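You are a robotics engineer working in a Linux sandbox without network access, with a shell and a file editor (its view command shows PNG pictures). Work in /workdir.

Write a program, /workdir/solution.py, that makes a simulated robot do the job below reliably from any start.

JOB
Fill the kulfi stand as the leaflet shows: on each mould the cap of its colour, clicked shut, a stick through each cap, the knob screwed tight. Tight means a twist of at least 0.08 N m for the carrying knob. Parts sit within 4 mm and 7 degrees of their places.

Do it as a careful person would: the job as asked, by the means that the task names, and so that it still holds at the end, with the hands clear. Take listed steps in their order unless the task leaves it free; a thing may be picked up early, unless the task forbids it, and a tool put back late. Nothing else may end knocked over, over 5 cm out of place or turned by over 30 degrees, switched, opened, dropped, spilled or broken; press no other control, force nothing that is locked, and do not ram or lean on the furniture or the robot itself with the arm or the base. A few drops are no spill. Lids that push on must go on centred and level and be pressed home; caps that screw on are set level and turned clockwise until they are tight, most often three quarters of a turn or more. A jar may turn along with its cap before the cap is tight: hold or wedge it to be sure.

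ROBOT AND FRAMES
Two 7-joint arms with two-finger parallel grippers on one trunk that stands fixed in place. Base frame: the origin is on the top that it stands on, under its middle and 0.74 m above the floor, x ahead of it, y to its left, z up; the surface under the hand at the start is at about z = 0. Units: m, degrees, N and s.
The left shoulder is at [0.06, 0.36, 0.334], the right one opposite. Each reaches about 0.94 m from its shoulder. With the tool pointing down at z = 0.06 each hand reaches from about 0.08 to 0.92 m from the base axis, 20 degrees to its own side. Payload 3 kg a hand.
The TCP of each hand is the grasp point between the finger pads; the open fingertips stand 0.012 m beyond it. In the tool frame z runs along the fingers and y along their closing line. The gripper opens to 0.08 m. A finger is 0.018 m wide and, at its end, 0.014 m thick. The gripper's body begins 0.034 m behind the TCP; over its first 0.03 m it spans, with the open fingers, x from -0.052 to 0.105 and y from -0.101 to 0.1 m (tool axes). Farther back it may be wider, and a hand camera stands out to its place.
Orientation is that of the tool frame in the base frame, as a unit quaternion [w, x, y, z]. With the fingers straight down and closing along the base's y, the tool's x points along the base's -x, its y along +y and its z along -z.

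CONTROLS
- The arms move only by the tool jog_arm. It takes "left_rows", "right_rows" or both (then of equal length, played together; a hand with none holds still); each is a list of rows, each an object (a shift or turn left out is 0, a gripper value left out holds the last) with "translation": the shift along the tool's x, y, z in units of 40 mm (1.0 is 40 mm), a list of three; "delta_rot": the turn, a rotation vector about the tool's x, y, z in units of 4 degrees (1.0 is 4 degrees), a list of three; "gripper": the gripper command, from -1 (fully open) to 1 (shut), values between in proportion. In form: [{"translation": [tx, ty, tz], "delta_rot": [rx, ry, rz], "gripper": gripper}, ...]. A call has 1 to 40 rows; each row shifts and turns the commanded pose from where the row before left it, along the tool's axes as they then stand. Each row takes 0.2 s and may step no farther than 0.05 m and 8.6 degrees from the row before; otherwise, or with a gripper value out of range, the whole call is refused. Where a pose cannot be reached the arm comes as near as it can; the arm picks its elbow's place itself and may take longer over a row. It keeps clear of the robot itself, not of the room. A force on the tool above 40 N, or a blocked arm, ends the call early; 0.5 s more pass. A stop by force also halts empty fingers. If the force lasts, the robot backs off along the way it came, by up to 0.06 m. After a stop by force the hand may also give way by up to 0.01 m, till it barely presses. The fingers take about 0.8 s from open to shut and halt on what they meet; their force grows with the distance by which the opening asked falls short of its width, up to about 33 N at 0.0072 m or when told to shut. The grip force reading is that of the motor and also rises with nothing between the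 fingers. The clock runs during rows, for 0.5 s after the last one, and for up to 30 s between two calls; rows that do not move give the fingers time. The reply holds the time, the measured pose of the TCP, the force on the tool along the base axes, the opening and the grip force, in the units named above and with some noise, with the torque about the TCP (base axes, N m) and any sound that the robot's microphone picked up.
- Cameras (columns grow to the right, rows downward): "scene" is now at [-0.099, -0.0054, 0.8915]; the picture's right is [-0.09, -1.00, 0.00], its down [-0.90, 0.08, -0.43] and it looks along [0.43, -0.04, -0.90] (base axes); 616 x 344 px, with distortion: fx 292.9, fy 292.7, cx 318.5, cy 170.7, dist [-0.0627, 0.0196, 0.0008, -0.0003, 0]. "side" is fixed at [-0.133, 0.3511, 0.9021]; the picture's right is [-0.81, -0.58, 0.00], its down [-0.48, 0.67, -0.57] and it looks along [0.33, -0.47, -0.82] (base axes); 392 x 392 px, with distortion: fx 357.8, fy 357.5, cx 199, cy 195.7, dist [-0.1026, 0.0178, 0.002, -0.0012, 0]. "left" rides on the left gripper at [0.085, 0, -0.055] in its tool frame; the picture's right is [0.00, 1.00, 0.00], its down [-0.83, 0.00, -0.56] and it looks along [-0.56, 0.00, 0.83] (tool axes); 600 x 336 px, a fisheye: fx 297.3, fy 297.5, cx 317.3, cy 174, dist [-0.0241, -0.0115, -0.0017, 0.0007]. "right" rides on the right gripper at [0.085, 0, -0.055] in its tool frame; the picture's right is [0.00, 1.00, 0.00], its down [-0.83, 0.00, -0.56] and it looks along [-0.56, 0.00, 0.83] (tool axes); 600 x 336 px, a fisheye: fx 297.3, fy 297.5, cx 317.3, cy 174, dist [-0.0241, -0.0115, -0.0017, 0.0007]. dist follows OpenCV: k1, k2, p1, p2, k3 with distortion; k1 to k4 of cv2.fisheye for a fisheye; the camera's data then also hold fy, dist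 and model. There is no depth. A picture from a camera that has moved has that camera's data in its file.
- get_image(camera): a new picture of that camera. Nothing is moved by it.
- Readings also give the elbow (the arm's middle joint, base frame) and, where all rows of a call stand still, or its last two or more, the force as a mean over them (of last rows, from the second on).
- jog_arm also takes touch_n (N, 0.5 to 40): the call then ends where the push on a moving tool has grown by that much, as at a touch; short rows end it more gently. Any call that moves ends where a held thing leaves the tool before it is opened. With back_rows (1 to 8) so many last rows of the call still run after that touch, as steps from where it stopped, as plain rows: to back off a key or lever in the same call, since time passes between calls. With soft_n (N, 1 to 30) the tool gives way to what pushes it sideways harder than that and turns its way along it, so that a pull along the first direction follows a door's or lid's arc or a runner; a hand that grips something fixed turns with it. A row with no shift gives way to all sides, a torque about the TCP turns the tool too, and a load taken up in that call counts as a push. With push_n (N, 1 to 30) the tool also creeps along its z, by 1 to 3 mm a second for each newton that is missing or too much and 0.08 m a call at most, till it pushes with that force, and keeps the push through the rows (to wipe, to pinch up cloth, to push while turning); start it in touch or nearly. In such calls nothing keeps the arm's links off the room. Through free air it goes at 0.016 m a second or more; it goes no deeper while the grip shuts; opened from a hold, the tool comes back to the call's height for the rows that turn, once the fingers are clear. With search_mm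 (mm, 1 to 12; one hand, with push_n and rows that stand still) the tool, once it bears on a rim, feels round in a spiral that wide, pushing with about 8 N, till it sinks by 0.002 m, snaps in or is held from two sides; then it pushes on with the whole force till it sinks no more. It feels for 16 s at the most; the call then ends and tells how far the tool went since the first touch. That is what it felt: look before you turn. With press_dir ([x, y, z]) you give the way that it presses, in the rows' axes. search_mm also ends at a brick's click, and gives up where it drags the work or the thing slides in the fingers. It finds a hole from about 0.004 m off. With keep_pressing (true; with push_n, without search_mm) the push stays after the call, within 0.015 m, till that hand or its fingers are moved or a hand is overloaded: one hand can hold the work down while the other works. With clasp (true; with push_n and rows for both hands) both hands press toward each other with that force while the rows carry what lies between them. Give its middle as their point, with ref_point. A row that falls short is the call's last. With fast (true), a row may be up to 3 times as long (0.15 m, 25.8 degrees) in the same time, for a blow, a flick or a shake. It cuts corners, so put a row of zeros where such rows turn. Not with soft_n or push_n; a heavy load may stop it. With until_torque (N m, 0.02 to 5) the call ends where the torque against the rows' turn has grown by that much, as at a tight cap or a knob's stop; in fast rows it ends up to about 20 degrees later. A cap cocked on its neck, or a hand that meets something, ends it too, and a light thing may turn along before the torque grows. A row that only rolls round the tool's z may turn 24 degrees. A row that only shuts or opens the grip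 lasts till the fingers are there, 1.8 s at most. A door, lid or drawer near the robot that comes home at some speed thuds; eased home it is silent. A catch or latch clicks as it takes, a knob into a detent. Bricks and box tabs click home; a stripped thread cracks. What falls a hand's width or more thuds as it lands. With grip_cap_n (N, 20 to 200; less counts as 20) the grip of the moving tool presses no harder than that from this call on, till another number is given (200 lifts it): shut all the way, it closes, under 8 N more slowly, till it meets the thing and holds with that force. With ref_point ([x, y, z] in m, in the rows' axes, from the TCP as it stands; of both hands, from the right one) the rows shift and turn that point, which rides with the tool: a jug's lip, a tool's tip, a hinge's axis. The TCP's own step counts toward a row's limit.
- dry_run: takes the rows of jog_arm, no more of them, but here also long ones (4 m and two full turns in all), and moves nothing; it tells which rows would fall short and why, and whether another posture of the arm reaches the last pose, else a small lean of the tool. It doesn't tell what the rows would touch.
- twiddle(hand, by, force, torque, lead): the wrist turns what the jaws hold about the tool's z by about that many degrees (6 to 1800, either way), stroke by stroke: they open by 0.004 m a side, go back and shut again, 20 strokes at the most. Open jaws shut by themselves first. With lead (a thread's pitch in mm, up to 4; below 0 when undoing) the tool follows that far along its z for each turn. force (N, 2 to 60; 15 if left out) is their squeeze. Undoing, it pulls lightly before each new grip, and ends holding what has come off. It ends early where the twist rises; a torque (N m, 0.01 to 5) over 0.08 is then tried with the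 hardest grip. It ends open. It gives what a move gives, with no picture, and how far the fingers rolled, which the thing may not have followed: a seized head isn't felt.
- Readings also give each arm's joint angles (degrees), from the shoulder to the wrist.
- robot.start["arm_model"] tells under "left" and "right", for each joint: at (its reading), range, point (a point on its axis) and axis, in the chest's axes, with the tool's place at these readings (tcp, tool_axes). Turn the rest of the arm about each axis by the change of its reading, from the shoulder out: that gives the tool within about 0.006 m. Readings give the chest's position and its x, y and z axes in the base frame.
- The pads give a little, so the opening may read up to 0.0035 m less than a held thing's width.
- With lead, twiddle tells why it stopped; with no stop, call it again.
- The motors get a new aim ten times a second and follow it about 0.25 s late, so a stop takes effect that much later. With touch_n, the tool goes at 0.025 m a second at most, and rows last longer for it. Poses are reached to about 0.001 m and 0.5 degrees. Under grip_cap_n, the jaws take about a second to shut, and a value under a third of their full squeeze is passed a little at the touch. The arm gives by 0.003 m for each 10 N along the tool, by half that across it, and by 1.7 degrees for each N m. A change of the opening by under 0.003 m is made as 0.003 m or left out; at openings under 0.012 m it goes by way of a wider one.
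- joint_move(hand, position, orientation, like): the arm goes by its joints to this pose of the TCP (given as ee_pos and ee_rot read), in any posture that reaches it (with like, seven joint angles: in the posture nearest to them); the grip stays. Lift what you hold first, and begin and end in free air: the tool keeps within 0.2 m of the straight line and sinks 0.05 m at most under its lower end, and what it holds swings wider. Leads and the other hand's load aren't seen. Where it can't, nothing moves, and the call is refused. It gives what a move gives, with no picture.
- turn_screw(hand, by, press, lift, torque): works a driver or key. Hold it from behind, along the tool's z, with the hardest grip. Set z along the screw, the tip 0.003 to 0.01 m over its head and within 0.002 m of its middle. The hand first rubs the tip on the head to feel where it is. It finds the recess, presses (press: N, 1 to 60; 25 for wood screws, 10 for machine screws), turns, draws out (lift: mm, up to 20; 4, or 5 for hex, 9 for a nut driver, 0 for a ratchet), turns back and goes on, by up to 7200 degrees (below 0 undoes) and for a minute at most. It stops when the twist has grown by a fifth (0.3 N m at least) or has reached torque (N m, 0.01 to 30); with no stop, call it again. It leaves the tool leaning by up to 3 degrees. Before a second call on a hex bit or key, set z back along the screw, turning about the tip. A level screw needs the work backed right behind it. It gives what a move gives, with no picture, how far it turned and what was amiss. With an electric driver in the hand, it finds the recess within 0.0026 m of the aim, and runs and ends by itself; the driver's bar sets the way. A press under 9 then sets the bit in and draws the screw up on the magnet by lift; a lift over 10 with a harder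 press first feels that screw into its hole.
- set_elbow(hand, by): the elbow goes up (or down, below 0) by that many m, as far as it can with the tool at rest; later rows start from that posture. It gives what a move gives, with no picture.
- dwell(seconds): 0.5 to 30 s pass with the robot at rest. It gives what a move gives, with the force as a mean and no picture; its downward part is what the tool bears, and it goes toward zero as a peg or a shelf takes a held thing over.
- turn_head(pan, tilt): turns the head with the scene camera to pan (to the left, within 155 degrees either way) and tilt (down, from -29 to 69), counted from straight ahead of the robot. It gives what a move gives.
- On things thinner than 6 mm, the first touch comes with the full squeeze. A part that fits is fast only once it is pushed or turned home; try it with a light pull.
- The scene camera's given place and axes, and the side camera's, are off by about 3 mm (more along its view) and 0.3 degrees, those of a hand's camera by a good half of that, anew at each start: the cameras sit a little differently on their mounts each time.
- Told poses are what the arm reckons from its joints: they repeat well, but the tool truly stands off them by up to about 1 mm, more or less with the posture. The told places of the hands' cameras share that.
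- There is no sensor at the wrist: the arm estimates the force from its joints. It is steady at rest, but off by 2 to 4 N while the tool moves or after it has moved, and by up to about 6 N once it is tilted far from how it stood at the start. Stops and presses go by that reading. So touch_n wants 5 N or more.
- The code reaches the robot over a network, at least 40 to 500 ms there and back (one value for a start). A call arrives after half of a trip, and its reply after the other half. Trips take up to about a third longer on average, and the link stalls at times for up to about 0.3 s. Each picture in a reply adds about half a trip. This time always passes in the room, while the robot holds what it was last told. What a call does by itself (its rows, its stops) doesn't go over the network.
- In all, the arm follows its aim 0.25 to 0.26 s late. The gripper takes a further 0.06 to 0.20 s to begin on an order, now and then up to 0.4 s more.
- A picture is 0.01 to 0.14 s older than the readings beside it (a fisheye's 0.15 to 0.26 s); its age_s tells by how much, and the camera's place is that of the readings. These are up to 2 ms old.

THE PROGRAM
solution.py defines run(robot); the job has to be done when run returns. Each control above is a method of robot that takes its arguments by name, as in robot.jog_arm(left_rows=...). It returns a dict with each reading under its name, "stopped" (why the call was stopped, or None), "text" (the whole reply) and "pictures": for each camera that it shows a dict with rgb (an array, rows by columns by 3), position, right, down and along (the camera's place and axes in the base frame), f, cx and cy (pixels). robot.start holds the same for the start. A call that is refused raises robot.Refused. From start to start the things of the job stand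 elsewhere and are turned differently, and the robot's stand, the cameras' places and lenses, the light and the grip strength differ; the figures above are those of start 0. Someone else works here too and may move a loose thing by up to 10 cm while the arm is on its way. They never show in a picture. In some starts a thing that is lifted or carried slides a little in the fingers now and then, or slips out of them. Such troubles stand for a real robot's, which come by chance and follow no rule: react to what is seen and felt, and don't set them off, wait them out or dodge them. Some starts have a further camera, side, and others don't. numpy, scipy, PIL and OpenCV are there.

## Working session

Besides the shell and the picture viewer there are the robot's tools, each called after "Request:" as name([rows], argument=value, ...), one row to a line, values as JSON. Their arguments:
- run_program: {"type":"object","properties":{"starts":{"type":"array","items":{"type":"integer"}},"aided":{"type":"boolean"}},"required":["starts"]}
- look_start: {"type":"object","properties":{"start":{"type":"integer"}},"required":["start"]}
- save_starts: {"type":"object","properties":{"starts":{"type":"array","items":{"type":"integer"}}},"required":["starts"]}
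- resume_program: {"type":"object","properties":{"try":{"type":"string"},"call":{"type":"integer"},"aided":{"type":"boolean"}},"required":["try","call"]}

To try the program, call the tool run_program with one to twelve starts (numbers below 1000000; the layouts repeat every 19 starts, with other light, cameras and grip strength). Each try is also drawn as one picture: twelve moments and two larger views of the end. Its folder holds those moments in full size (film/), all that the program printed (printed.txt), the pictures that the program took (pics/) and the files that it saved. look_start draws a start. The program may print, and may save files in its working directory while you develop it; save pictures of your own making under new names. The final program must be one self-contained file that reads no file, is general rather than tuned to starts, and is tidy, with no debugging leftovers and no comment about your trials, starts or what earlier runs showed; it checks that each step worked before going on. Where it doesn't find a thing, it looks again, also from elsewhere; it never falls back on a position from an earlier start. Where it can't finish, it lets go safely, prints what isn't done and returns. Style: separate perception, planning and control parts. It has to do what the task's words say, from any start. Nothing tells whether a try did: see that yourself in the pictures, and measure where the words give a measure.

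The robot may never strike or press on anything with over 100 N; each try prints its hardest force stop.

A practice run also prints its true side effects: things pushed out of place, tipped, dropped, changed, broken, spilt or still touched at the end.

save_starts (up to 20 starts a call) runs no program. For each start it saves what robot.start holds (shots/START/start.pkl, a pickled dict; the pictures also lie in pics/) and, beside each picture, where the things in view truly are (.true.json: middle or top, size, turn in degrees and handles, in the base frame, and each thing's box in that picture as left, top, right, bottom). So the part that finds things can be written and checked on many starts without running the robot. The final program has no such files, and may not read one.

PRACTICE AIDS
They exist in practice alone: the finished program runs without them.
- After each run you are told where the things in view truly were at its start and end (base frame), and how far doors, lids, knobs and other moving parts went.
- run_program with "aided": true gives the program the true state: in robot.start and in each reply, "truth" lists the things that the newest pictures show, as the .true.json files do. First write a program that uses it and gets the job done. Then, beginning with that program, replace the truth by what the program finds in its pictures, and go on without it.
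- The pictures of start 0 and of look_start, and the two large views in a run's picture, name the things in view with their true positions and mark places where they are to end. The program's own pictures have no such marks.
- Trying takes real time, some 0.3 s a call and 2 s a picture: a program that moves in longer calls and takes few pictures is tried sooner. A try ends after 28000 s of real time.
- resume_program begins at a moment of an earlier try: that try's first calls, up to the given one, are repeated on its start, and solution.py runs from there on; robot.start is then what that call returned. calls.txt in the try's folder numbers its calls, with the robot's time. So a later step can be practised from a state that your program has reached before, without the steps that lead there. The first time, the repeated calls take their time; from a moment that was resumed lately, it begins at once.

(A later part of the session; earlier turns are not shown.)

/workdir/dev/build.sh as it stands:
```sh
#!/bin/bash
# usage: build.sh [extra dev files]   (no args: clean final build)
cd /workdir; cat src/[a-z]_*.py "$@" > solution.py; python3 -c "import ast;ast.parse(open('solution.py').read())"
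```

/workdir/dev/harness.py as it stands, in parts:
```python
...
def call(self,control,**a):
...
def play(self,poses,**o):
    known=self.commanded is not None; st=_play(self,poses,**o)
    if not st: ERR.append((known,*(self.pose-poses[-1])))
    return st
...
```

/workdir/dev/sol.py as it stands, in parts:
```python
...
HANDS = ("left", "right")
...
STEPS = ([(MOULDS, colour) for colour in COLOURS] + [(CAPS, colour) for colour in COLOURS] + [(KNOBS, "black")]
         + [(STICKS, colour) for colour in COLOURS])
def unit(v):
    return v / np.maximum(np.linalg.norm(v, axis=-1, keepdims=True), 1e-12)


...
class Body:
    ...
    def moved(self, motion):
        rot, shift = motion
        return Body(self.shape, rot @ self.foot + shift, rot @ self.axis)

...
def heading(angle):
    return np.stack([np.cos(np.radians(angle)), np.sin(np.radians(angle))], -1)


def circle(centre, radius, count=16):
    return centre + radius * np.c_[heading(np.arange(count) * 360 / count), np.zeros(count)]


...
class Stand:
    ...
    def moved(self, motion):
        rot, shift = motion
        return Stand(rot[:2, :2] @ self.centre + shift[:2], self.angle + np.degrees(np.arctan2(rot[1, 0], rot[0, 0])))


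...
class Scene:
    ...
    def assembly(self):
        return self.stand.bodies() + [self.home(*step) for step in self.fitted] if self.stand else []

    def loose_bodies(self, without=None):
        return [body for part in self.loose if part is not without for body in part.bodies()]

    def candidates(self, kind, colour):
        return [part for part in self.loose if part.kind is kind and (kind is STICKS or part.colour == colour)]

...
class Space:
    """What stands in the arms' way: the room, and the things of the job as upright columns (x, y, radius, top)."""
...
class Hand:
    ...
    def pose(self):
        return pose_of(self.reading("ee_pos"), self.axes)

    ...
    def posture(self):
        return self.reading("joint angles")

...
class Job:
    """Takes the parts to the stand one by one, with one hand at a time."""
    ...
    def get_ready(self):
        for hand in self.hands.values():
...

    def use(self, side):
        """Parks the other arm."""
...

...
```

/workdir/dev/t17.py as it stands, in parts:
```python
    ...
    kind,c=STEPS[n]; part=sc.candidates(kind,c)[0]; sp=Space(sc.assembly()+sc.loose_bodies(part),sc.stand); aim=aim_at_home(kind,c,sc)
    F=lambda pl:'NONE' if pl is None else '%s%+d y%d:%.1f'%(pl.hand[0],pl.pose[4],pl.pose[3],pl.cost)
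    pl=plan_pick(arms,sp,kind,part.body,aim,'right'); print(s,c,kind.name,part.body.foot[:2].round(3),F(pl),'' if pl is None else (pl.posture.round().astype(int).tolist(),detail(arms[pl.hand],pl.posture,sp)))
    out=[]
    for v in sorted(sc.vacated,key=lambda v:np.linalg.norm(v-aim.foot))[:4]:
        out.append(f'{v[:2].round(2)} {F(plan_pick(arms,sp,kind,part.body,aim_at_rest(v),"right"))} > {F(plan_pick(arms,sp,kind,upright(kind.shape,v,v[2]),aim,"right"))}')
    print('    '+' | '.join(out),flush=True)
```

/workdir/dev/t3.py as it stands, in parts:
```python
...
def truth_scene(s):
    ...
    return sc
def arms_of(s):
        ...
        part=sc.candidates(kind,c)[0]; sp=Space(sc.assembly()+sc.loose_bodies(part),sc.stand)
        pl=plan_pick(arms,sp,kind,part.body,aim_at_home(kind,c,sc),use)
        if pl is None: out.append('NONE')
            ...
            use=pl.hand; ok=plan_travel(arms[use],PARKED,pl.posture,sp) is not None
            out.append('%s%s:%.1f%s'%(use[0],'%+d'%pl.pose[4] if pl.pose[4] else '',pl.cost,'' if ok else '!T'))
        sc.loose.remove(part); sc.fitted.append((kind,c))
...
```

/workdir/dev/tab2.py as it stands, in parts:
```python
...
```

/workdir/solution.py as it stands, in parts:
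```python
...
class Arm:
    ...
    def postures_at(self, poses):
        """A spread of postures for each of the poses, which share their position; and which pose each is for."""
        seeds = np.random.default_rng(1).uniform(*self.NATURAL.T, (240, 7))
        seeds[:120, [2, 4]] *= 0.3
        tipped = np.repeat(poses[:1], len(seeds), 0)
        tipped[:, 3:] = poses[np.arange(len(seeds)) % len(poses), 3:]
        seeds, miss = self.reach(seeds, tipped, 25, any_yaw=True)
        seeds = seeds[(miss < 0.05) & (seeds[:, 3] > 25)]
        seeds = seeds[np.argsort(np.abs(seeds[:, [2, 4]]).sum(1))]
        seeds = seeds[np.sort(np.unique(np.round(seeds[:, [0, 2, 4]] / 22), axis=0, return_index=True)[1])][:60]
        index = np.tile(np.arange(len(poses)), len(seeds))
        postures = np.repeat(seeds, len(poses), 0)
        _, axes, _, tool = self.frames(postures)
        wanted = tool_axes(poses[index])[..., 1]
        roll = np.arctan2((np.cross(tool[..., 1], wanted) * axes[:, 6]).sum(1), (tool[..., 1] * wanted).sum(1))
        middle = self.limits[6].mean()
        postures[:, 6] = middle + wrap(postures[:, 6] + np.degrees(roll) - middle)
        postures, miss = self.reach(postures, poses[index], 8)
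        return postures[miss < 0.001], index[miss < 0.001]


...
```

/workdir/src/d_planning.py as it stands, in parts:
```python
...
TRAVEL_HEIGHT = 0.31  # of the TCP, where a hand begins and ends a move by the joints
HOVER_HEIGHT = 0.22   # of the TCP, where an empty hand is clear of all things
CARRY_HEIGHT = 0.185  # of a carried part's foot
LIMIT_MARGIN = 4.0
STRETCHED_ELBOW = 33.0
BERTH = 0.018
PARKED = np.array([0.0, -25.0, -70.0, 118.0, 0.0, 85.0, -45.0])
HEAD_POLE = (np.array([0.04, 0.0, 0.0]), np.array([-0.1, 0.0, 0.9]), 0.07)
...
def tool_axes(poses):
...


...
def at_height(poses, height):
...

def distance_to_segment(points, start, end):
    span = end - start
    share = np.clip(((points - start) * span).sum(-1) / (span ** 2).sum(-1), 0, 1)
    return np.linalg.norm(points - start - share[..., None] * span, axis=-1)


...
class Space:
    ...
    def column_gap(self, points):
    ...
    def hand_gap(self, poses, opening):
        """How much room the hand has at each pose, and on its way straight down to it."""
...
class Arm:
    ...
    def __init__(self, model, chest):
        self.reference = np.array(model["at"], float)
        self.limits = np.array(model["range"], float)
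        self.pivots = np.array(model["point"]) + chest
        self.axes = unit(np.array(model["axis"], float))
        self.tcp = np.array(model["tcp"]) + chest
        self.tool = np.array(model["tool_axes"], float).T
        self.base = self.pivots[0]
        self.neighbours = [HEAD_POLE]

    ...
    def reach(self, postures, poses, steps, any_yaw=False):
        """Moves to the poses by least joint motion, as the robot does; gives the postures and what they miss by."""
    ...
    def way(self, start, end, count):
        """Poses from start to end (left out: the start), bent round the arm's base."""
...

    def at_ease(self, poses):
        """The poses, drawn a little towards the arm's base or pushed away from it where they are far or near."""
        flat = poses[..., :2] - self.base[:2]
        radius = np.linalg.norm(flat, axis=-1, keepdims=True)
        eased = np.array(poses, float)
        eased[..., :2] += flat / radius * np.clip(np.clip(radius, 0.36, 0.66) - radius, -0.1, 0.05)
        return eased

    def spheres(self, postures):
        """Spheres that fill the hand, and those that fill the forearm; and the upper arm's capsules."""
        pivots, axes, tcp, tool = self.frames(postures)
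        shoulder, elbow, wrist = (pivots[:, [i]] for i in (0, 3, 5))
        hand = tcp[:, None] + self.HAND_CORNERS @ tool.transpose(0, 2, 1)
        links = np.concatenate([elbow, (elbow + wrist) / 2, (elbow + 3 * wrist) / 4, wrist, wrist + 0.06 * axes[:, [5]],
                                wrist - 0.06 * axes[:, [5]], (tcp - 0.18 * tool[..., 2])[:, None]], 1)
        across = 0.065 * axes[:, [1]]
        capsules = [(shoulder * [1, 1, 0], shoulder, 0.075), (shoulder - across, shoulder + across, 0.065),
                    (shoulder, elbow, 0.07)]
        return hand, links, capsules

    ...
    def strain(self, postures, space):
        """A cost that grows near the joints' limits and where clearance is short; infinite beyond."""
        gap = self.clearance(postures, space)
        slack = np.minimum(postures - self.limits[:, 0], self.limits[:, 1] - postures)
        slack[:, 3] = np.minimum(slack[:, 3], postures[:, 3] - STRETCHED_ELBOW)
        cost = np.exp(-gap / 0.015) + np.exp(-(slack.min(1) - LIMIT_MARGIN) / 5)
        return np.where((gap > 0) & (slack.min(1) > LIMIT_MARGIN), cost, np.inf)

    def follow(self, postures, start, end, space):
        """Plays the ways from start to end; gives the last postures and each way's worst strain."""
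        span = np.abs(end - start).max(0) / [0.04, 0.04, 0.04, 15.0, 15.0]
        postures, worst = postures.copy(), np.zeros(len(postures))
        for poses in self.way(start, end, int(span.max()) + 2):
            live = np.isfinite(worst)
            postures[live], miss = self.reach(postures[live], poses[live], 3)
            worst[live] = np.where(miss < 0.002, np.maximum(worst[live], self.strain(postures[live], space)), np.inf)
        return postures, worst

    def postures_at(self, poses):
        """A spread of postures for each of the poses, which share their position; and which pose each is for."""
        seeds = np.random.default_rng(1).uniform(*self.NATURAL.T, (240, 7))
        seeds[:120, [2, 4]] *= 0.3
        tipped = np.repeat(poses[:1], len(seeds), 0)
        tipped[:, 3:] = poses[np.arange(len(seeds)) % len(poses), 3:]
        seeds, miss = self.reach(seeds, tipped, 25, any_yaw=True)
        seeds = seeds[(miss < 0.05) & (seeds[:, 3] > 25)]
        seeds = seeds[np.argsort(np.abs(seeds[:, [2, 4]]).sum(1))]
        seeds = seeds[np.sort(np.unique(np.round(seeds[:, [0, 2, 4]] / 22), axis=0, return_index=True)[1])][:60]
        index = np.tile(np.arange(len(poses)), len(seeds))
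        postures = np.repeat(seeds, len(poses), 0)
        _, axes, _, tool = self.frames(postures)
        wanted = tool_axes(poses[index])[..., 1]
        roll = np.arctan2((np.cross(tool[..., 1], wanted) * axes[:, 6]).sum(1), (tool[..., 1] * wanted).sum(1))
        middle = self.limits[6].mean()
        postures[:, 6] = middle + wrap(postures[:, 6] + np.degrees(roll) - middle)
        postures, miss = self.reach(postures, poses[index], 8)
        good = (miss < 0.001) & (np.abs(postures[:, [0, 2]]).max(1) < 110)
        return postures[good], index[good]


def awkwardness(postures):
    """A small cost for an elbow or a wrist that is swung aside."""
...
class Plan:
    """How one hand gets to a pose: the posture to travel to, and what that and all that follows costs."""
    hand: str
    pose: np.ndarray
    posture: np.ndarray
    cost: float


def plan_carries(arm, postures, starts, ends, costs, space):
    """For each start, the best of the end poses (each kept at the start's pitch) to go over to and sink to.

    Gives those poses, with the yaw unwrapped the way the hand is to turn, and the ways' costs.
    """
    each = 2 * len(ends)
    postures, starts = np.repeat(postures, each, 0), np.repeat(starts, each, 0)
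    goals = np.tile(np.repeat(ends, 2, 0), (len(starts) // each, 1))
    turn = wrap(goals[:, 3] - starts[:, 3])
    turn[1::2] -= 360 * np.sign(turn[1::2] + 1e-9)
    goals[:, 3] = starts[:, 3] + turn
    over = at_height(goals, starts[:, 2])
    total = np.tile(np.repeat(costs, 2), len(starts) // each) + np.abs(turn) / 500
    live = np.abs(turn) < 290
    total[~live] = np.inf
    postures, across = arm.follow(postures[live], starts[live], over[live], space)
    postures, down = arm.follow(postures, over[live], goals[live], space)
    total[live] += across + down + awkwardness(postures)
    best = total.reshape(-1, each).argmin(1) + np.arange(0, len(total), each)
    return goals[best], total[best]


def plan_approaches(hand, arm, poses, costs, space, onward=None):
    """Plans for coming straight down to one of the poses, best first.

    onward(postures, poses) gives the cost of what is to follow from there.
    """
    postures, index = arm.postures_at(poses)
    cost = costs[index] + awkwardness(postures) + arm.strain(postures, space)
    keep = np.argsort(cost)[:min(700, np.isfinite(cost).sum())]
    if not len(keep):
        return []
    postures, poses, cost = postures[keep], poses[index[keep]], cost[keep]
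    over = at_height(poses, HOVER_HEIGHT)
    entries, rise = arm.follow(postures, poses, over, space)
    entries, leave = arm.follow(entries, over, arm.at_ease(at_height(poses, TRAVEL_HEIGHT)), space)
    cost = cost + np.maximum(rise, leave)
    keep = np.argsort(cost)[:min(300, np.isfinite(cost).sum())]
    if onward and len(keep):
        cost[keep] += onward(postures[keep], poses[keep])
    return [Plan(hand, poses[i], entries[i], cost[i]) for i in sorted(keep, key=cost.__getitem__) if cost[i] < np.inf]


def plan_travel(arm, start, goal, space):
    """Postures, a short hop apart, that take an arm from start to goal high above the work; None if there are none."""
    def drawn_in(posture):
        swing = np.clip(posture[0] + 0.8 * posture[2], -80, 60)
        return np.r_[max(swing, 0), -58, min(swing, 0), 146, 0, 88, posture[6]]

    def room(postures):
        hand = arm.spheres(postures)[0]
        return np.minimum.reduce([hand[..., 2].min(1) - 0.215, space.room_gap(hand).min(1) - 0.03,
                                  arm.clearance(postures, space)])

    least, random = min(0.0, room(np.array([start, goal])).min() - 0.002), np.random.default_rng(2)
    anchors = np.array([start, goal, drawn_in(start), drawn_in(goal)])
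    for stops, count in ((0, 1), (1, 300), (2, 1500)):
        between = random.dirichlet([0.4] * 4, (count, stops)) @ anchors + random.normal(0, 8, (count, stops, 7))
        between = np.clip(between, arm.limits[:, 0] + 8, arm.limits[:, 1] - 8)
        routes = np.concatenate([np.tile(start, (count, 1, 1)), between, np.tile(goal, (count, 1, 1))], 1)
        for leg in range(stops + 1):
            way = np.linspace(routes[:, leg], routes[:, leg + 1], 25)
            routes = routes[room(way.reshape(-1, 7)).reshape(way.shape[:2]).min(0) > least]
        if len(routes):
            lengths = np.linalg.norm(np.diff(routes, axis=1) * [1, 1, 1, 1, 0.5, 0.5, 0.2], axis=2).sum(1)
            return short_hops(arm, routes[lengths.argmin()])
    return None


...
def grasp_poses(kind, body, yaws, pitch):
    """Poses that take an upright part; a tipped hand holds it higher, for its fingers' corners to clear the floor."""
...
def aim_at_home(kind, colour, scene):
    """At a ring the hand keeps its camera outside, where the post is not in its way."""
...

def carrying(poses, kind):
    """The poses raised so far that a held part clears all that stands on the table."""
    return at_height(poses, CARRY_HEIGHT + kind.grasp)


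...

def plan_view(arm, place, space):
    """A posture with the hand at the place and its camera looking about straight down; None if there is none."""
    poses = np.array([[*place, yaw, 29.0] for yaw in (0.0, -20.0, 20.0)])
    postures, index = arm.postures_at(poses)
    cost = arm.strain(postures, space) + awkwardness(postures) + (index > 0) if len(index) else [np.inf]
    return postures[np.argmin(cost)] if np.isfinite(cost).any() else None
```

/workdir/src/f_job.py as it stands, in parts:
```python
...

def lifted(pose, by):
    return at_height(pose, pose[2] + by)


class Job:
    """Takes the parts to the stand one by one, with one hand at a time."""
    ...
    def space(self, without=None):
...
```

```bash
cd /workdir; python3 - <<'EOF'
p='src/d_planning.py'; s=open(p).read()
def rep(a,b):
    global s
    assert s.count(a)==1,(s.count(a),a); s=s.replace(a,b)
rep('''CARRY_HEIGHT = 0.185  # of a carried part's foot
''','''CARRY_HEIGHT = 0.185  # of a carried part's foot
CLOSE_OVER = 0.04     # how far over its grasp a hand halts for a close look
''')
rep('''def distance_to_segment(''','''def lifted(poses, by):
    return at_height(poses, np.asarray(poses)[..., 2] + by)


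def way_up(poses, sidestep, height):
    """The corners of the way from a grasp up to the height: straight, or with a step aside close over the grasp."""
    if not sidestep.any():
        return [at_height(poses, height)]
    aside = lifted(poses, CLOSE_OVER) + np.r_[sidestep, 0, 0, 0]
    return [lifted(poses, CLOSE_OVER), aside, at_height(aside, height)]


def distance_to_segment(''')
a=s.index('    def at_ease('); b=s.index('    def spheres(')
s=s[:a]+'''    def at_ease(self, poses):
        """The poses, pushed a little away from either arm's base where near it, and drawn in where far out."""
        eased = np.array(poses, float)
        for base, far in ((self.base[:2], 0.66), (self.base[:2] * [1, -1], np.inf)):
            radius = np.linalg.norm(poses[..., :2] - base, axis=-1, keepdims=True)
            eased[..., :2] += unit(poses[..., :2] - base) * np.clip(np.clip(radius, 0.34, far) - radius, -0.1, 0.07)
        return eased

'''+s[b:]
a=s.index('    def follow('); b=s.index('    def postures_at(')
s=s[:a]+'''    def follow(self, postures, corners, space):
        """Plays ways from corner to corner (each an array of poses); gives the last postures and the worst strains."""
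        postures, worst = postures.copy(), np.zeros(len(postures))
        for start, end in zip(corners, corners[1:]):
            span = np.abs(end - start).max(0, initial=0) / [0.04, 0.04, 0.04, 15.0, 15.0]
            for poses in self.way(start, end, int(span.max()) + 2):
                live = np.isfinite(worst)
                postures[live], miss = self.reach(postures[live], poses[live], 3)
                strain = np.maximum(worst[live], self.strain(postures[live], space))
                worst[live] = np.where(miss < 0.002, strain, np.inf)
        return postures, worst

'''+s[b:]
rep('''        good = (miss < 0.001) & (np.abs(postures[:, [0, 2]]).max(1) < 110)
        return postures[good], index[good]''','''        return postures[miss < 0.001], index[miss < 0.001]''')
rep('''        self.limits = np.array(model["range"], float)
''','''        self.limits = np.array(model["range"], float)
        self.limits[[0, 2]] = self.limits[[0, 2]].clip(-WIDEST_SWING, WIDEST_SWING)
        self.limits[3, 0] = STRETCHED_ELBOW
''')
rep('''        slack = np.minimum(postures - self.limits[:, 0], self.limits[:, 1] - postures)
        slack[:, 3] = np.minimum(slack[:, 3], postures[:, 3] - STRETCHED_ELBOW)
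        cost = np.exp(-gap / 0.015) + np.exp(-(slack.min(1) - LIMIT_MARGIN) / 5)
        return np.where((gap > 0) & (slack.min(1) > LIMIT_MARGIN), cost, np.inf)''',
'''        slack = np.minimum(postures - self.limits[:, 0], self.limits[:, 1] - postures).min(1) - LIMIT_MARGIN
        return np.where((gap > 0) & (slack > 0), np.exp(-gap.clip(0) / 0.015) + np.exp(-slack.clip(0) / 5), np.inf)''')
rep("STRETCHED_ELBOW = 33.0\n","STRETCHED_ELBOW = 33.0\nWIDEST_SWING = 120.0\n")
rep('''    pose: np.ndarray
    posture: np.ndarray
    cost: float
''','''    pose: np.ndarray
    sidestep: np.ndarray
    posture: np.ndarray
    cost: float
''')
rep('''    postures, across = arm.follow(postures[live], starts[live], over[live], space)
    postures, down = arm.follow(postures, over[live], goals[live], space)
''','''    postures, across = arm.follow(postures[live], [starts[live], over[live]], space)
    postures, down = arm.follow(postures, [over[live], goals[live]], space)
''')
a=s.index('def plan_approaches('); b=s.index('def plan_travel(')
s=s[:a]+'''def plan_approach(hand, arm, poses, costs, sidestep, space, onward):
    """The best plan for coming down to one of the poses; None if there is none.

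    onward(postures, poses) gives the cost of what is to follow from there.
    """
    postures, index = arm.postures_at(poses)
    cost = costs[index] + awkwardness(postures) + arm.strain(postures, space)
    keep = np.argsort(cost)[:min(700, np.isfinite(cost).sum())]
    postures, poses, cost = postures[keep], poses[index[keep]], cost[keep]
    corners = [poses, *way_up(poses, sidestep, HOVER_HEIGHT)]
    entries, strain = arm.follow(postures, corners + [arm.at_ease(at_height(corners[-1], TRAVEL_HEIGHT))], space)
    cost = cost + strain
    keep = np.argsort(cost)[:min(300, np.isfinite(cost).sum())]
    if len(keep):
        cost[keep] += onward(postures[keep], poses[keep])
    for i in sorted(keep, key=cost.__getitem__)[:5]:
        if cost[i] < np.inf and plan_travel(arm, PARKED, entries[i], space):
            return Plan(hand, poses[i], sidestep, entries[i], cost[i])
    return None


'''+s[b:]
a=s.index('def carrying('); b=s.index('def plan_view(')
s=s[:a]+'''def carry_height(kind):
    """Where the TCP is when a held part clears all that stands on the table."""
    return CARRY_HEIGHT + kind.grasp


def sidesteps_for(arm, body, space):
    """No step aside; and for a part near an arm's base, where it is cramped, also a step away from that."""
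    base = min(arm.base[:2], arm.base[:2] * [1, -1], key=lambda base: np.linalg.norm(body.foot[:2] - base))
    step = 0.07 * unit(body.foot[:2] - base)
    swept = np.vstack([circle(body.foot + np.r_[share * step, CLOSE_OVER], body.shape.radius) for share in (0.5, 1)])
    if np.linalg.norm(body.foot[:2] - base) < 0.32 and space.column_gap(swept).min() > 0.005:
        return [np.zeros(2), step]
    return [np.zeros(2)]


def plan_pick(arms, space, kind, body, aim, bias):
    """The best plan for taking a part so that it can be brought to the aim; None if there is none.

    bias gives each hand a cost to begin with.
    """
    options = [(bias[hand] + abs(pitch) / 10 + 0.7 * sidestep.any(), hand, pitch, sidestep)
               for hand in arms for pitch in (0.0, -14.0, 14.0, -26.0, 26.0, -38.0, 38.0)
               for sidestep in sidesteps_for(arms[hand], body, space)]
    best = None
    for extra, hand, pitch, sidestep in sorted(options, key=lambda option: option[0]):
        if best and best.cost < extra + 1.2:
            break
        arm, poses = arms[hand], grasp_poses(kind, body, np.arange(-180.0, 180.0, 15.0), pitch)
        passed = [poses] + [lifted(poses, CLOSE_OVER) + np.r_[share * sidestep, 0, 0, 0] for share in (0.3, 0.6, 1)]
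        gaps, axes = np.min([space.hand_gap(each, kind.opening) for each in passed], 0), tool_axes(poses[0])
        ends, costs = aim.poses(kind, body.moved((axes.T, -axes.T @ poses[0, :3])), space)
        if not len(ends) or gaps.max() < 0.004:
            continue

        def onward(postures, starts):
            corners = [starts, *way_up(starts, sidestep, carry_height(kind))]
            postures, lift = arm.follow(postures, corners, space)
            return lift + plan_carries(arm, postures, corners[-1], ends, costs, space)[1]

        roomy = gaps >= 0.004
        plan = plan_approach(hand, arm, poses[roomy], extra + 2 * np.exp(-gaps[roomy] / 0.008), sidestep, space, onward)
        if plan and (best is None or plan.cost < best.cost):
            best = plan
    return best


'''+s[b:]
open(p,'w').write(s)
p='src/f_job.py'; s=open(p).read()
rep('''def lifted(pose, by):
    return at_height(pose, pose[2] + by)


''','')
open(p,'w').write(s)
p='dev/t3.py'; s=open(p).read()
rep("aim_at_home(kind,c,sc),use)","aim_at_home(kind,c,sc),{h:0.8*(h!=use) for h in HANDS})")
rep("pl.cost,'' if ok else '!T'))","pl.cost,'s'*int(pl.sidestep.any())+('' if ok else '!T')))")
open(p,'w').write(s)
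EOF
(python3 dev/t3.py 0 1 2 3 4 5 6 7 8 9 > /tmp/a.txt & sleep 2; python3 dev/t3.py 10 11 12 13 14 15 16 17 18 > /tmp/b.txt; wait); cat /tmp/a.txt /tmp/b.txt
```

```text
0 r:0.5 r:0.9 r:0.2 r:0.0 r-14:3.2 | l:2.7 l-14:4.7 l:1.1 l:1.7 r-26:8.1 | r+14:3.2 | r:1.0 r:1.2 r:0.6 r:0.5 r:0.9 29s
1 r:0.2 l:1.9 r:0.9 r:0.0 r-14:4.2s | l:1.5 l:2.1 l:1.0 l:0.3 l:2.6 | l:0.5 | l:0.2 l:0.8 l:0.2 r:1.4 r:1.1 24s
2 r:0.3 r:0.7 r:0.3 r:0.0 r:2.1 | l:1.9 l:3.4 l:1.0 l:0.8 l-26:6.4 | r+14:4.3 | r:0.4 r:0.9 r:0.5 r:0.4 r:0.9 30s
3 r:0.2 r:0.2 r:0.1 r:0.1 r:0.6 | l:1.8 l:1.7 l:1.0 l:0.5 l-14:4.2 | l-26:3.8 | l:0.2 r:1.1 r:0.3 r:0.5 r:0.6 32s
4 r:0.2 r-14:1.9 r:0.1 r:0.0 r-14:3.5 | l:1.7 l:1.7 l:1.0 l:0.3 l:1.5 | l:0.4 | l:0.2 l:0.8 l:0.1 r:1.3 r:0.8 23s
5 r:0.2 l:1.6 r:0.9 r:0.1 r-14:3.5 | l:1.5 l:1.3 l:1.1 l:0.4 l-14:2.9 | l:0.6 | l:0.2 l:0.3 l:0.4 r:1.5 r:1.1 22s
6 r:0.2 l:1.9 r:0.9 r:0.0 r-14:3.0 | l:1.6 l:2.4 l:1.0 l:0.5 l-14:3.3 | l-14:2.0 | l:0.2 l:0.8 l:0.1 r:1.4 r:0.9 22s
7 r:0.9 l:1.9 l-14:2.9 l:0.2 r-26:4.6 | r:2.5 l:2.8 l:0.9 l:0.5 l:2.0 | l:0.6 | l:1.0 l:0.7 l:0.2 l:0.2 l:0.9 24s
8 r:0.2 r:0.5 r:0.1 r:0.0 r:3.0 | l:1.9 l:2.5 l:1.1 l:0.6 l-14:4.2 | l-26:3.4 | l:0.2 l:0.8 r:1.2 r:0.5 r:0.8 35s
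9 r:0.1 r-14:1.8 r:0.1 r:0.0 r:3.2 | l:1.8 l:2.1 l:1.0 l:0.4 l-14:3.4 | l:0.5 | l:0.2 l:0.7 l:0.1 r:1.6 r:1.1 23s
10 r:1.6 l:3.5 r-14:2.5 r:0.3 r-14:2.9 | l:2.7 l:1.9 l:1.1 l:1.0 l:2.7 | l:0.6 | l:0.9 l:0.8 l:0.2 l:0.2 l:1.1 24s
11 r:0.2 l:1.5 r:0.9 r:0.0 r-14:2.6 | l:1.9 l:1.5 l:1.2 l:0.3 l:2.8 | l:0.4 | l:0.2 l:0.4 l:0.2 r:1.5 r:1.1 24s
12 r:0.2 l:3.4 r:0.9 r:0.0 r-26:5.3 | l:1.7 l:1.4 l:0.8 l:0.5 l:3.0 | l:0.5 | l:0.3 l:0.7 l:0.2 l:0.2 r:2.1 26s
13 r:0.3 l-14:3.8 r:1.0 r:0.1 r-14:2.6 | l:1.6 l:1.4 l:1.0 l:0.3 l:1.0 | l:0.4 | l:0.2 l:0.7 l:0.2 l:0.1 r:1.4 20s
14 r:1.1 r:0.9 r:0.1 r:0.1 r:2.0 | l:1.9 l-14:4.4 l:1.2 l:1.5 l-26:8.5 | r+14:4.8 | r:1.6 r:1.4 r:0.9 r:0.8 r:0.7 30s
15 r:0.2 r:0.2 r:0.1 r:0.1 r:2.5 | l:1.6 l:1.9 l:0.8 l:0.5 l-14:3.7 | l-26:3.4 | l:0.2 r:1.1 r:0.3 r:0.5 r:0.8 34s
16 r:0.7 l:3.1 l-14:3.4 l:1.8 r-14:4.7 | l:2.5 l:1.6 l:1.0 l:0.7 l:2.8 | l:0.6 | l:0.7 l:0.7 l:0.1 l:0.2 l:1.4 23s
17 r:0.2 l:2.0 r:0.9 r:0.0 r-14:2.6 | l:1.8 l:2.4 l:1.1 l:0.4 l-14:3.0 | l-14:2.1 | l:0.2 l:0.6 l:0.2 r:1.4 r:1.0 24s
18 r:0.2 r:0.3 r:0.1 r:0.1 r-26:4.1 | l:1.8 l-14:4.5 l:1.0 l:1.0 NONE | r+14:4.8 | r:0.5 r:0.8 r:0.6 r:0.6 r:1.0 38s
```

```bash
cd /workdir; cat > dev/t18.py <<'EOF'
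from vt import *
from t3 import truth_scene, arms_of
from t13 import detail
for a in sys.argv[1:]:
    s,n=map(int,a.split(',')); sc=truth_scene(s); arms=arms_of(s)
    for kind,c in STEPS[:n]:
        p=sc.candidates(kind,c)[0]; sc.loose.remove(p); sc.vacated.append(p.body.foot); sc.fitted.append((kind,c))
    kind,c=STEPS[n]; part=sc.candidates(kind,c)[0]; sp=Space(sc.assembly()+sc.loose_bodies(part),sc.stand); aim=aim_at_home(kind,c,sc)
    yaws=np.arange(-180.,180,15); arm=arms['right']; steps=sidesteps_for(arm,part.body,sp); print(s,c,kind.name,part.body.foot,steps); step=steps[-1]
    for pitch in (-26,-14,0,14,26):
        poses=grasp_poses(kind,part.body,yaws,pitch); passed = [poses] + [lifted(poses, CLOSE_OVER) + np.r_[share * step, 0, 0, 0] for share in (0.3, 0.6, 1)]
        gaps=np.min([sp.hand_gap(e,kind.opening) for e in passed],0); axes=tool_axes(poses[0]); ends,costs=aim.poses(kind,part.body.moved((axes.T,-axes.T@poses[0,:3])),sp)
        poses=poses[gaps>0.004]; q,i=arm.postures_at(poses); st=arm.strain(q,sp); ok=np.isfinite(st); q,P=q[ok],poses[i[ok]]
        out=f'{pitch}: yaws {len(poses)} ik {len(q)} {q[st[ok].argmin()].round()}'
        cs=[P,*way_up(P,step,0.22)]; cs.append(arm.at_ease(at_height(cs[-1],0.31)))
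        for k in range(2,6):
            qq,r=arm.follow(q,cs[:k],sp); out+=f' | {np.isfinite(r).sum()} {r.min():.1f}'
        ok=np.isfinite(r)
        if ok.any():
            cs=[P[ok],*way_up(P[ok],step,carry_height(kind))]; qq,r=arm.follow(q[ok],cs,sp); out+=f' {qq[r.argmin()].round()} y{cs[0][r.argmin(),3]}'
            if len(ends): out+=' carry %.1f'%plan_carries(arm,qq,cs[-1],ends,costs,sp)[1].min()
        print(out)
EOF
python3 dev/t18.py 14,9 18,9 0,9
```

```text
14 purple cap [ 0.248 -0.463  0.004] [array([0., 0.]), array([ 0.0614, -0.0336])]
-26: yaws 14 ik 42 [ -80.   31.    8.  158. -120.  -17.  -13.] | 13 0.4 | 8 0.4 | 0 inf | 0 inf
-14: yaws 14 ik 65 [ -78.   26.   19.  157. -141.   -6.   21.] | 28 0.2 | 25 0.2 | 0 inf | 0 inf
0: yaws 20 ik 200 [ -35.   20.   -5.  157. -150.   -4. -100.] | 54 0.2 | 52 0.2 | 0 inf | 0 inf
14: yaws 19 ik 84 [ -78.   26.   18.  158. -139.   -6. -162.] | 31 0.2 | 28 0.2 | 0 inf | 0 inf
26: yaws 15 ik 59 [-107.   27.   56.  166.  -44.   35.   41.] | 2 0.5 | 2 0.5 | 0 inf | 0 inf
18 purple cap [ 0.244 -0.465  0.004] [array([0., 0.]), array([ 0.0608, -0.0347])]
-26: yaws 13 ik 18 [ -79.   31.    7.  158. -120.  -18.  -14.] | 8 0.4 | 4 0.4 | 0 inf | 0 inf
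-14: yaws 14 ik 45 [ -80.   25.   17.  159. -134.   -6.   10.] | 26 0.3 | 21 0.3 | 0 inf | 0 inf
0: yaws 20 ik 181 [ -53.   18.    3.  163. -126.    1.  -43.] | 54 0.2 | 53 0.2 | 0 inf | 0 inf
14: yaws 19 ik 70 [ -80.   25.   17.  159. -134.   -6. -170.] | 32 0.3 | 30 0.3 | 0 inf | 0 inf
26: yaws 14 ik 20 [-107.   36.   30.  158. -142.   -6. -164.] | 3 0.4 | 2 0.4 | 0 inf | 0 inf
0 purple cap [ 0.264 -0.483  0.004] [array([0., 0.]), array([ 0.0599, -0.0362])]
-26: yaws 14 ik 117 [-101.   36.   28.  154. -139.   -9.   19.] | 37 0.1 | 36 0.2 | 26 0.6 | 26 0.6 [ -19.  -16.  -18.  155.    6.   64. -159.] y120.0 carry 1.2
-14: yaws 15 ik 160 [ -83.   27.   24.  155. -144.   -5.   38.] | 73 0.1 | 55 0.1 | 0 inf | 0 inf
0: yaws 20 ik 326 [ -33.   21.  -11.  155. -141.   -6.  -36.] | 88 0.1 | 88 0.2 | 0 inf | 0 inf
14: yaws 20 ik 254 [ -83.   27.   24.  155. -143.   -5. -143.] | 93 0.1 | 88 0.1 | 0 inf | 0 inf
26: yaws 15 ik 172 [-101.   36.   29.  154. -140.   -9. -161.] | 64 0.1 | 64 0.2 | 57 0.5 | 57 0.5 [ -9. -15. -25. 153.  -1.  66.  14.] y-45.0
```

```bash
cd /workdir; python3 - <<'EOF'
p='dev/t17.py'; s=open(p).read()
s=s.replace("'right')","B)").replace('"right")','B)').replace("for a in sys","B={'left':0,'right':0}\nfor a in sys").replace("pl.pose[3],pl.cost)","pl.pose[3],pl.cost)+'s'*int(pl.sidestep.any())")
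open(p,'w').write(s)
EOF
(python3 dev/t17.py 0,9 2,9 12,4  > /tmp/a.txt & sleep 2; python3 dev/t17.py  14,9 18,9 0,6  > /tmp/b.txt; wait); cat /tmp/a.txt /tmp/b.txt
```

```text
0 purple cap [ 0.264 -0.483] r-26 y120:7.3 ([-68, -29, 28, 145, 19, 87, -171], 'l1:0.150 l0:0.157 l3:0.160 handz 0.307 rg 0.291')
    [0.3  0.12] r+26 y-45:5.8 > l+0 y-75:1.7 | [0.45 0.12] r+26 y-45:5.7 > l+0 y-75:0.4 | [0.38 0.18] r+26 y-45:5.7 > l+0 y-75:1.0 | [0.16 0.2 ] r-26 y120:6.2 > r+0 y120:2.8s
2 purple cap [ 0.265 -0.462] l-26 y-90:6.4 ([28, 54, 64, 78, -50, 51, 4], 'h4:0.045 h6:0.050 h5:0.054 handz 0.307 rg 0.306')
    [0.41 0.13] l-26 y-90:6.6 > l+0 y-105:0.4 | [0.28 0.11] l-26 y-90:6.4 > r+0 y-105:1.1 | [0.35 0.19] l-26 y-90:6.5 > r+0 y-105:1.0 | [ 0.36 -0.29] l-26 y-90:6.6 > l+0 y-60:0.8
12 purple mould [0.321 0.473] r-26 y75:5.3 ([45, 42, 34, 76, -27, 43, 7], 'h4:0.085 h6:0.090 l5:0.090 handz 0.307 rg 0.201')
    [0.3  0.26] l+26 y-15:3.7 > r+0 y-15:0.7 | [0.46 0.26] l+14 y15:3.4 > l+0 y-45:0.8 | [0.38 0.34] l-14 y-165:3.6 > r+0 y-15:0.6 | [0.44 0.42] l+14 y15:3.4 > l+0 y-45:1.0
14 purple cap [ 0.248 -0.463] l-26 y-90:8.5 ([26, 62, 75, 78, -64, 57, 9], 'h4:0.029 h6:0.034 h5:0.038 handz 0.307 rg 0.307')
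    [0.29 0.12] l-26 y-90:9.5 > r+0 y-15:1.7 | [0.44 0.08] l-26 y-90:8.2 > l+0 y-60:0.4 | [0.36 0.2 ] l-26 y-90:10.4 > r+0 y-15:1.5 | [ 0.32 -0.28] NONE > l+0 y-45:0.8
18 purple cap [ 0.244 -0.465] NONE 
    [0.46 0.1 ] NONE > l+0 y-135:0.4 | [0.3  0.12] NONE > r+0 y-120:1.1 | [0.38 0.18] NONE > l+0 y-105:1.0 | [ 0.34 -0.3 ] NONE > l+0 y-60:0.8
0 green cap [ 0.248 -0.4  ] l-14 y-165:4.7 ([30, 48, 59, 74, -26, 77, -82], 'h4:0.098 h6:0.103 h5:0.105 handz 0.310 rg 0.301')
    [ 0.34 -0.38] l-14 y-165:4.6 > l+0 y-30:3.2 | [0.3  0.12] l-14 y-165:4.1 > r+0 y60:1.5 | [0.45 0.12] l-14 y-165:4.0 > r+0 y60:1.3 | [0.38 0.18] l-14 y-165:4.0 > r+0 y60:1.3
```

```bash
cd /workdir; cat > dev/e8.py <<'EOF'

def run(robot):
    job=Job(robot)
    job.get_ready(); job.use('right'); h=job.hand; sp=Space()
    base=np.array([0.06,-0.36]); R=[]
    for ang,yaw,r1 in ((-29.7,-30,0.212),(-29.7,-10,0.17),(-29.7,-55,0.19)):
        p0=np.r_[base+0.31*heading(ang),0.31,yaw,0]
        q,i=h.arm.postures_at(p0[None]); c=h.arm.strain(q,sp)+3*awkwardness(q)
        print('case',ang,yaw,r1,np.isfinite(c).any(),q[np.argmin(awkwardness(q))].round())
        like=q[np.argmin(awkwardness(q))]
        h.call('joint_move',hand='right',position=p0[:3].tolist(),orientation=np.roll(Rotation.from_matrix(tool_axes(p0)).as_quat(),1).tolist(),like=like.tolist()); h.commanded=None
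        path=[at_height(p0,z) for z in (0.28,0.25,0.22,0.19,0.16,0.13,0.1,0.08,0.06)]+[np.r_[base+r*heading(ang),0.06,yaw,0] for r in np.linspace(0.31,r1,7)[1:]]
        path+=[at_height(path[-1],0.045)]
        for p in path+path[-2::-1]+[p0]:
            t=h.readings['time_s']; h.play(p[None]); txt=[l for l in h.readings['text'].split('\n') if 'reach' in l or 'stopped' in l]
            print('r%.3f z%.3f'%(np.hypot(*(h.pose[:2]-base)),h.pose[2]),'err %.1f'%(1000*np.linalg.norm(h.pose[:3]-p[:3])),h.posture.round().astype(int).tolist(),'%.1fs'%(h.readings['time_s']-t),' '.join(txt)[60:170])
EOF
dev/build.sh dev/harness.py dev/e8.py
```

```text
(no output)
```

Request:
run_program(starts=[18], aided=true)

```text
start 18: the program ran to its end; ended at 100 s after 107 calls; force stops 0; side effects: none; picture: runs/019_start18/film.png
truly, at the start (base frame, m): kulfi stand middle [0.403, -0.086, 0.074], turned -122.0 degrees; mango mould middle [0.303, 0.115, 0.048], turned -90.0 degrees; bamboo stick middle [0.438, -0.305, 0.074], turned -93.0 degrees; pista mould middle [0.443, 0.275, 0.048], turned -90.0 degrees; bamboo stick middle [0.436, -0.355, 0.074], turned -93.0 degrees; rose mould middle [0.378, 0.185, 0.048], turned -90.0 degrees; bamboo stick middle [0.433, -0.405, 0.074], turned -93.0 degrees; malai mould middle [0.463, 0.105, 0.048], turned -90.0 degrees; bamboo stick middle [0.43, -0.455, 0.074], turned -93.0 degrees; jamun mould middle [0.118, 0.175, 0.044], turned -17.0 degrees; bamboo stick middle [0.427, -0.505, 0.074], turned -93.0 degrees; yellow mould cap middle [0.334, -0.379, 0.016], turned -93.0 degrees; green mould cap middle [0.244, -0.379, 0.016], turned -93.0 degrees; pink mould cap middle [0.344, -0.295, 0.016],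 turned -93.0 degrees; white mould cap middle [0.254, -0.295, 0.016], turned -93.0 degrees; purple mould cap middle [0.244, -0.465, 0.016], turned -93.0 degrees
truly, at the end (base frame, m): kulfi stand middle [0.403, -0.086, 0.074], turned -122.0 degrees; mango mould middle [0.303, 0.115, 0.048], turned -90.0 degrees; bamboo stick middle [0.469, -0.332, 0.074], turned -86.0 degrees; pista mould middle [0.443, 0.275, 0.048], turned -90.0 degrees; bamboo stick middle [0.472, -0.382, 0.074], turned -86.0 degrees; rose mould middle [0.378, 0.185, 0.048], turned -90.0 degrees; bamboo stick middle [0.476, -0.432, 0.074], turned -86.0 degrees; malai mould middle [0.463, 0.105, 0.048], turned -90.0 degrees; bamboo stick middle [0.477, -0.48, 0.074], turned -86.0 degrees; jamun mould middle [0.118, 0.175, 0.044], turned -17.0 degrees; bamboo stick middle [0.483, -0.532, 0.074], turned -99.0 degrees; yellow mould cap middle [0.373, -0.418, 0.016], turned -86.0 degrees; green mould cap middle [0.283, -0.429, 0.016], turned -86.0 degrees; pink mould cap middle [0.372, -0.332, 0.016], turned -86.0 degrees; white mould cap middle [0.282, -0.344, 0.016], turned -86.0 degrees; purple mould cap middle [0.294, -0.513, 0.016], turned -86.0 degrees
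err 113.7 [-68, -22, 37, 146, 16, 53, -33] 0.8s 
r0.424 z0.311 err 113.7 [-67, -25, 35, 143, 16, 58, -33] 0.8s 
case -29.7 -55 0.19 True [-29. -43.  -0. 161.  -0.  63.  26.]
r0.310 z0.280 err 0.6 [-29, -41, -1, 164, 0, 57, 25] 0.8s 
r0.310 z0.250 err 0.7 [-29, -38, -1, 167, -1, 51, 25] 0.8s 
r0.310 z0.220 err 0.2 [-29, -34, -1, 169, -1, 45, 25] 0.7s 
r0.310 z0.190 err 0.5 [-29, -28, -1, 171, -1, 38, 26] 0.8s 
r0.309 z0.159 err 1.2 [-29, -22, -1, 172, -1, 30, 25] 0.7s 
r0.310 z0.130 err 0.8 [-29, -15, -1, 172, -1, 22, 25] 0.8s 
r0.310 z0.100 err 0.7 [-28, -7, -2, 172, 0, 15, 25] 0.7s 
r0.311 z0.080 err 0.9 [-28, -1, -2, 171, 0, 10, 25] 0.8s 
r0.310 z0.060 err 0.9 [-28, 4, -1, 171, 2, 5, 24] 0.8s 
r0.290 z0.060 err 0.5 [-42, 3, 9, 174, -10, 3, 33] 1.0s 
r0.288 z0.060 err 17.8 [-56, 3, 20, 174, -20, 4, 39] 0.8s ow 1 (row 1: joint 4 at its end (1 is at the shoulder); short by 0.018 m and 0.0 degrees)
r0.284 z0.060 err 33.9 [-68, 3, 30, 174, -28, 4, 45] 0.8s ow 1 (row 1: the arm would meet the robot's body; short by 0.016 m and 0.0 degrees)
r0.283 z0.060 err 52.8 [-68, 3, 30, 174, -28, 4, 45] 0.8s ow 1 (row 1: the arm would meet the robot's body; short by 0.019 m and 0.0 degrees)
r0.283 z0.060 err 72.9 [-68, 3, 30, 174, -28, 4, 45] 0.7s ow 1 (row 1: the arm would meet the robot's body; short by 0.02 m and 0.0 degrees)
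r0.283 z0.060 err 92.9 [-68, 3, 30, 174, -28, 4, 45] 0.8s ow 1 (row 1: the arm would meet the robot's body; short by 0.02 m and 0.0 degrees)
r0.283 z0.045 err 92.5 [-57, 9, 12, 170, -55, 3, 65] 0.8s 
r0.283 z0.059 err 92.7 [-70, 4, 31, 174, -31, 4, 46] 0.8s 
r0.303 z0.059 err 92.7 [-69, 6, 30, 170, -31, 6, 47] 0.8s 
r0.323 z0.059 err 92.5 [-68, 8, 30, 167, -31, 8, 47] 0.8s 
r0.343 z0.059 err 93.0 [-67, 10, 30, 164, -30, 10, 47] 0.7s 
r0.363 z0.060 err 92.8 [-66, 12, 29, 160, -30, 11, 47] 0.9s 
r0.382 z0.060 err 91.9 [-65, 13, 29, 157, -30, 13, 47] 0.8s 
r0.402 z0.060 err 92.3 [-65, 15, 28, 153, -30, 15, 47] 0.7s 
r0.403 z0.080 err 92.6 [-69, 11, 34, 155, -22, 17, 41] 0.8s 
r0.403 z0.100 err 92.6 [-72, 6, 40, 156, -13, 20, 34] 0.8s 
r0.403 z0.130 err 92.6 [-73, -1, 44, 156, 1, 25, 24] 0.9s 
r0.403 z0.161 err 93.0 [-75, -9, 47, 155, 12, 31, 16] 0.8s 
r0.402 z0.190 err 92.4 [-72, -15, 45, 154, 17, 37, 13] 0.7s 
r0.402 z0.220 err 92.3 [-70, -20, 42, 153, 19, 43, 11] 0.8s 
r0.402 z0.250 err 92.3 [-68, -24, 39, 151, 19, 49, 10] 0.8s 
r0.402 z0.280 err 91.8 [-67, -27, 37, 149, 19, 55, 10] 0.7s 
r0.403 z0.310 err 92.6 [-68, -30, 36, 146, 20, 60, 9] 0.8s
```

```bash
cd /workdir; grep -h -i "twiddle\|stroke\|rolled" runs/00[6-9]_start0/printed.txt | cut -c1-330 | head -12; grep -n "rolled\|twid" runs/00[6-9]_start0/calls.txt | cut -c1-250 | head
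```

```text
twiddle t 117.0 [0.3418, -0.0789, 0.1689] F [1.1, -1.4, 1.6] T [0.11, 0.35, -0.02] w 0.0004 0.0 stop the grip shut on nothing ['heard: thud', 'fingers rolled: 0.0', 'strokes: 0', 'stopped: the grip shut on nothing'] ['heard', 'fingers rolled', 'strokes', 'truth', 'pictures']
twiddle t 120.4 [0.3418, -0.0789, 0.1689] F [1.1, -1.5, 1.3] T [0.11, 0.35, -0.01] w 0.0004 0.1 stop the jaws are shut, and hold nothing ['fingers rolled: 0.0', 'strokes: 0', 'stopped: the jaws are shut, and hold nothing'] ['fingers rolled', 'strokes', 'truth', 'pictures']
twiddle t 123.8 [0.3418, -0.0789, 0.1689] F [1.2, -1.5, 1.5] T [0.11, 0.36, -0.01] w 0.0004 0.2 stop the jaws are shut, and hold nothing ['fingers rolled: 0.0', 'strokes: 0', 'stopped: the jaws are shut, and hold nothing'] ['fingers rolled', 'strokes', 'truth', 'pictures']
twiddle t 162.2 [0.3448, -0.0814, 0.1654] yaw 124 F [0.5, 0.0, 0.2] Tz 0.02 w 0.0503 0.1 ['fingers rolled: 360.0', 'strokes: 4']
twiddle t 184.4 [0.3449, -0.0816, 0.1651] yaw -56 F [-0.7, -0.2, 1.0] Tz -0.07 w 0.0496 0.2 ['fingers rolled: 360.0', 'strokes: 3']
twiddle t 215.1 [0.3449, -0.0819, 0.1639] yaw -56 F [0.3, -0.7, -0.4] Tz -0.07 w 0.0503 0.0 ['fingers rolled: 360.0', 'strokes: 3']
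twiddle t 245.7 [0.3452, -0.0819, 0.1636] yaw -56 F [-1.0, 0.1, 0.8] Tz -0.05 w 0.0503 0.1 ['fingers rolled: 360.0', 'strokes: 3']
twiddle t 276.3 [0.3456, -0.0821, 0.1632] yaw -56 F [0.8, -1.6, 1.1] Tz -0.13 w 0.0503 0.0 ['fingers rolled: 360.0', 'strokes: 3']
twiddle t 302.9 [0.3445, -0.0819, 0.1628] yaw 7 F [-1.3, -0.5, 2.1] Tz -0.01 w 0.0503 0.1 ['fingers rolled: 172.0', 'strokes: 3', 'stopped: the twist at the wrist rose to the torque asked for']
fingers rolled: 172.0
strokes: 3
twiddle t 317.0 [0.3445, -0.0818, 0.1627] yaw -5 F [-0.6, -0.1, 2.6] Tz -0.02 w 0.0503 0.2 ['fingers rolled: 2.0', 'strokes: 2', 'stopped: the twist at the wrist rose to the torque asked for']
runs/007_start0/calls.txt:72:72 117.0 s twiddle
runs/007_start0/calls.txt:75:75 120.4 s twiddle
runs/007_start0/calls.txt:78:78 123.8 s twiddle
runs/008_start0/calls.txt:87:87 162.2 s twiddle
runs/008_start0/calls.txt:90:90 184.4 s twiddle
runs/008_start0/calls.txt:93:93 215.1 s twiddle
runs/008_start0/calls.txt:96:96 245.7 s twiddle
runs/009_start0/calls.txt:87:87 162.2 s twiddle
runs/009_start0/calls.txt:90:90 184.4 s twiddle
runs/009_start0/calls.txt:93:93 215.1 s twiddle
```

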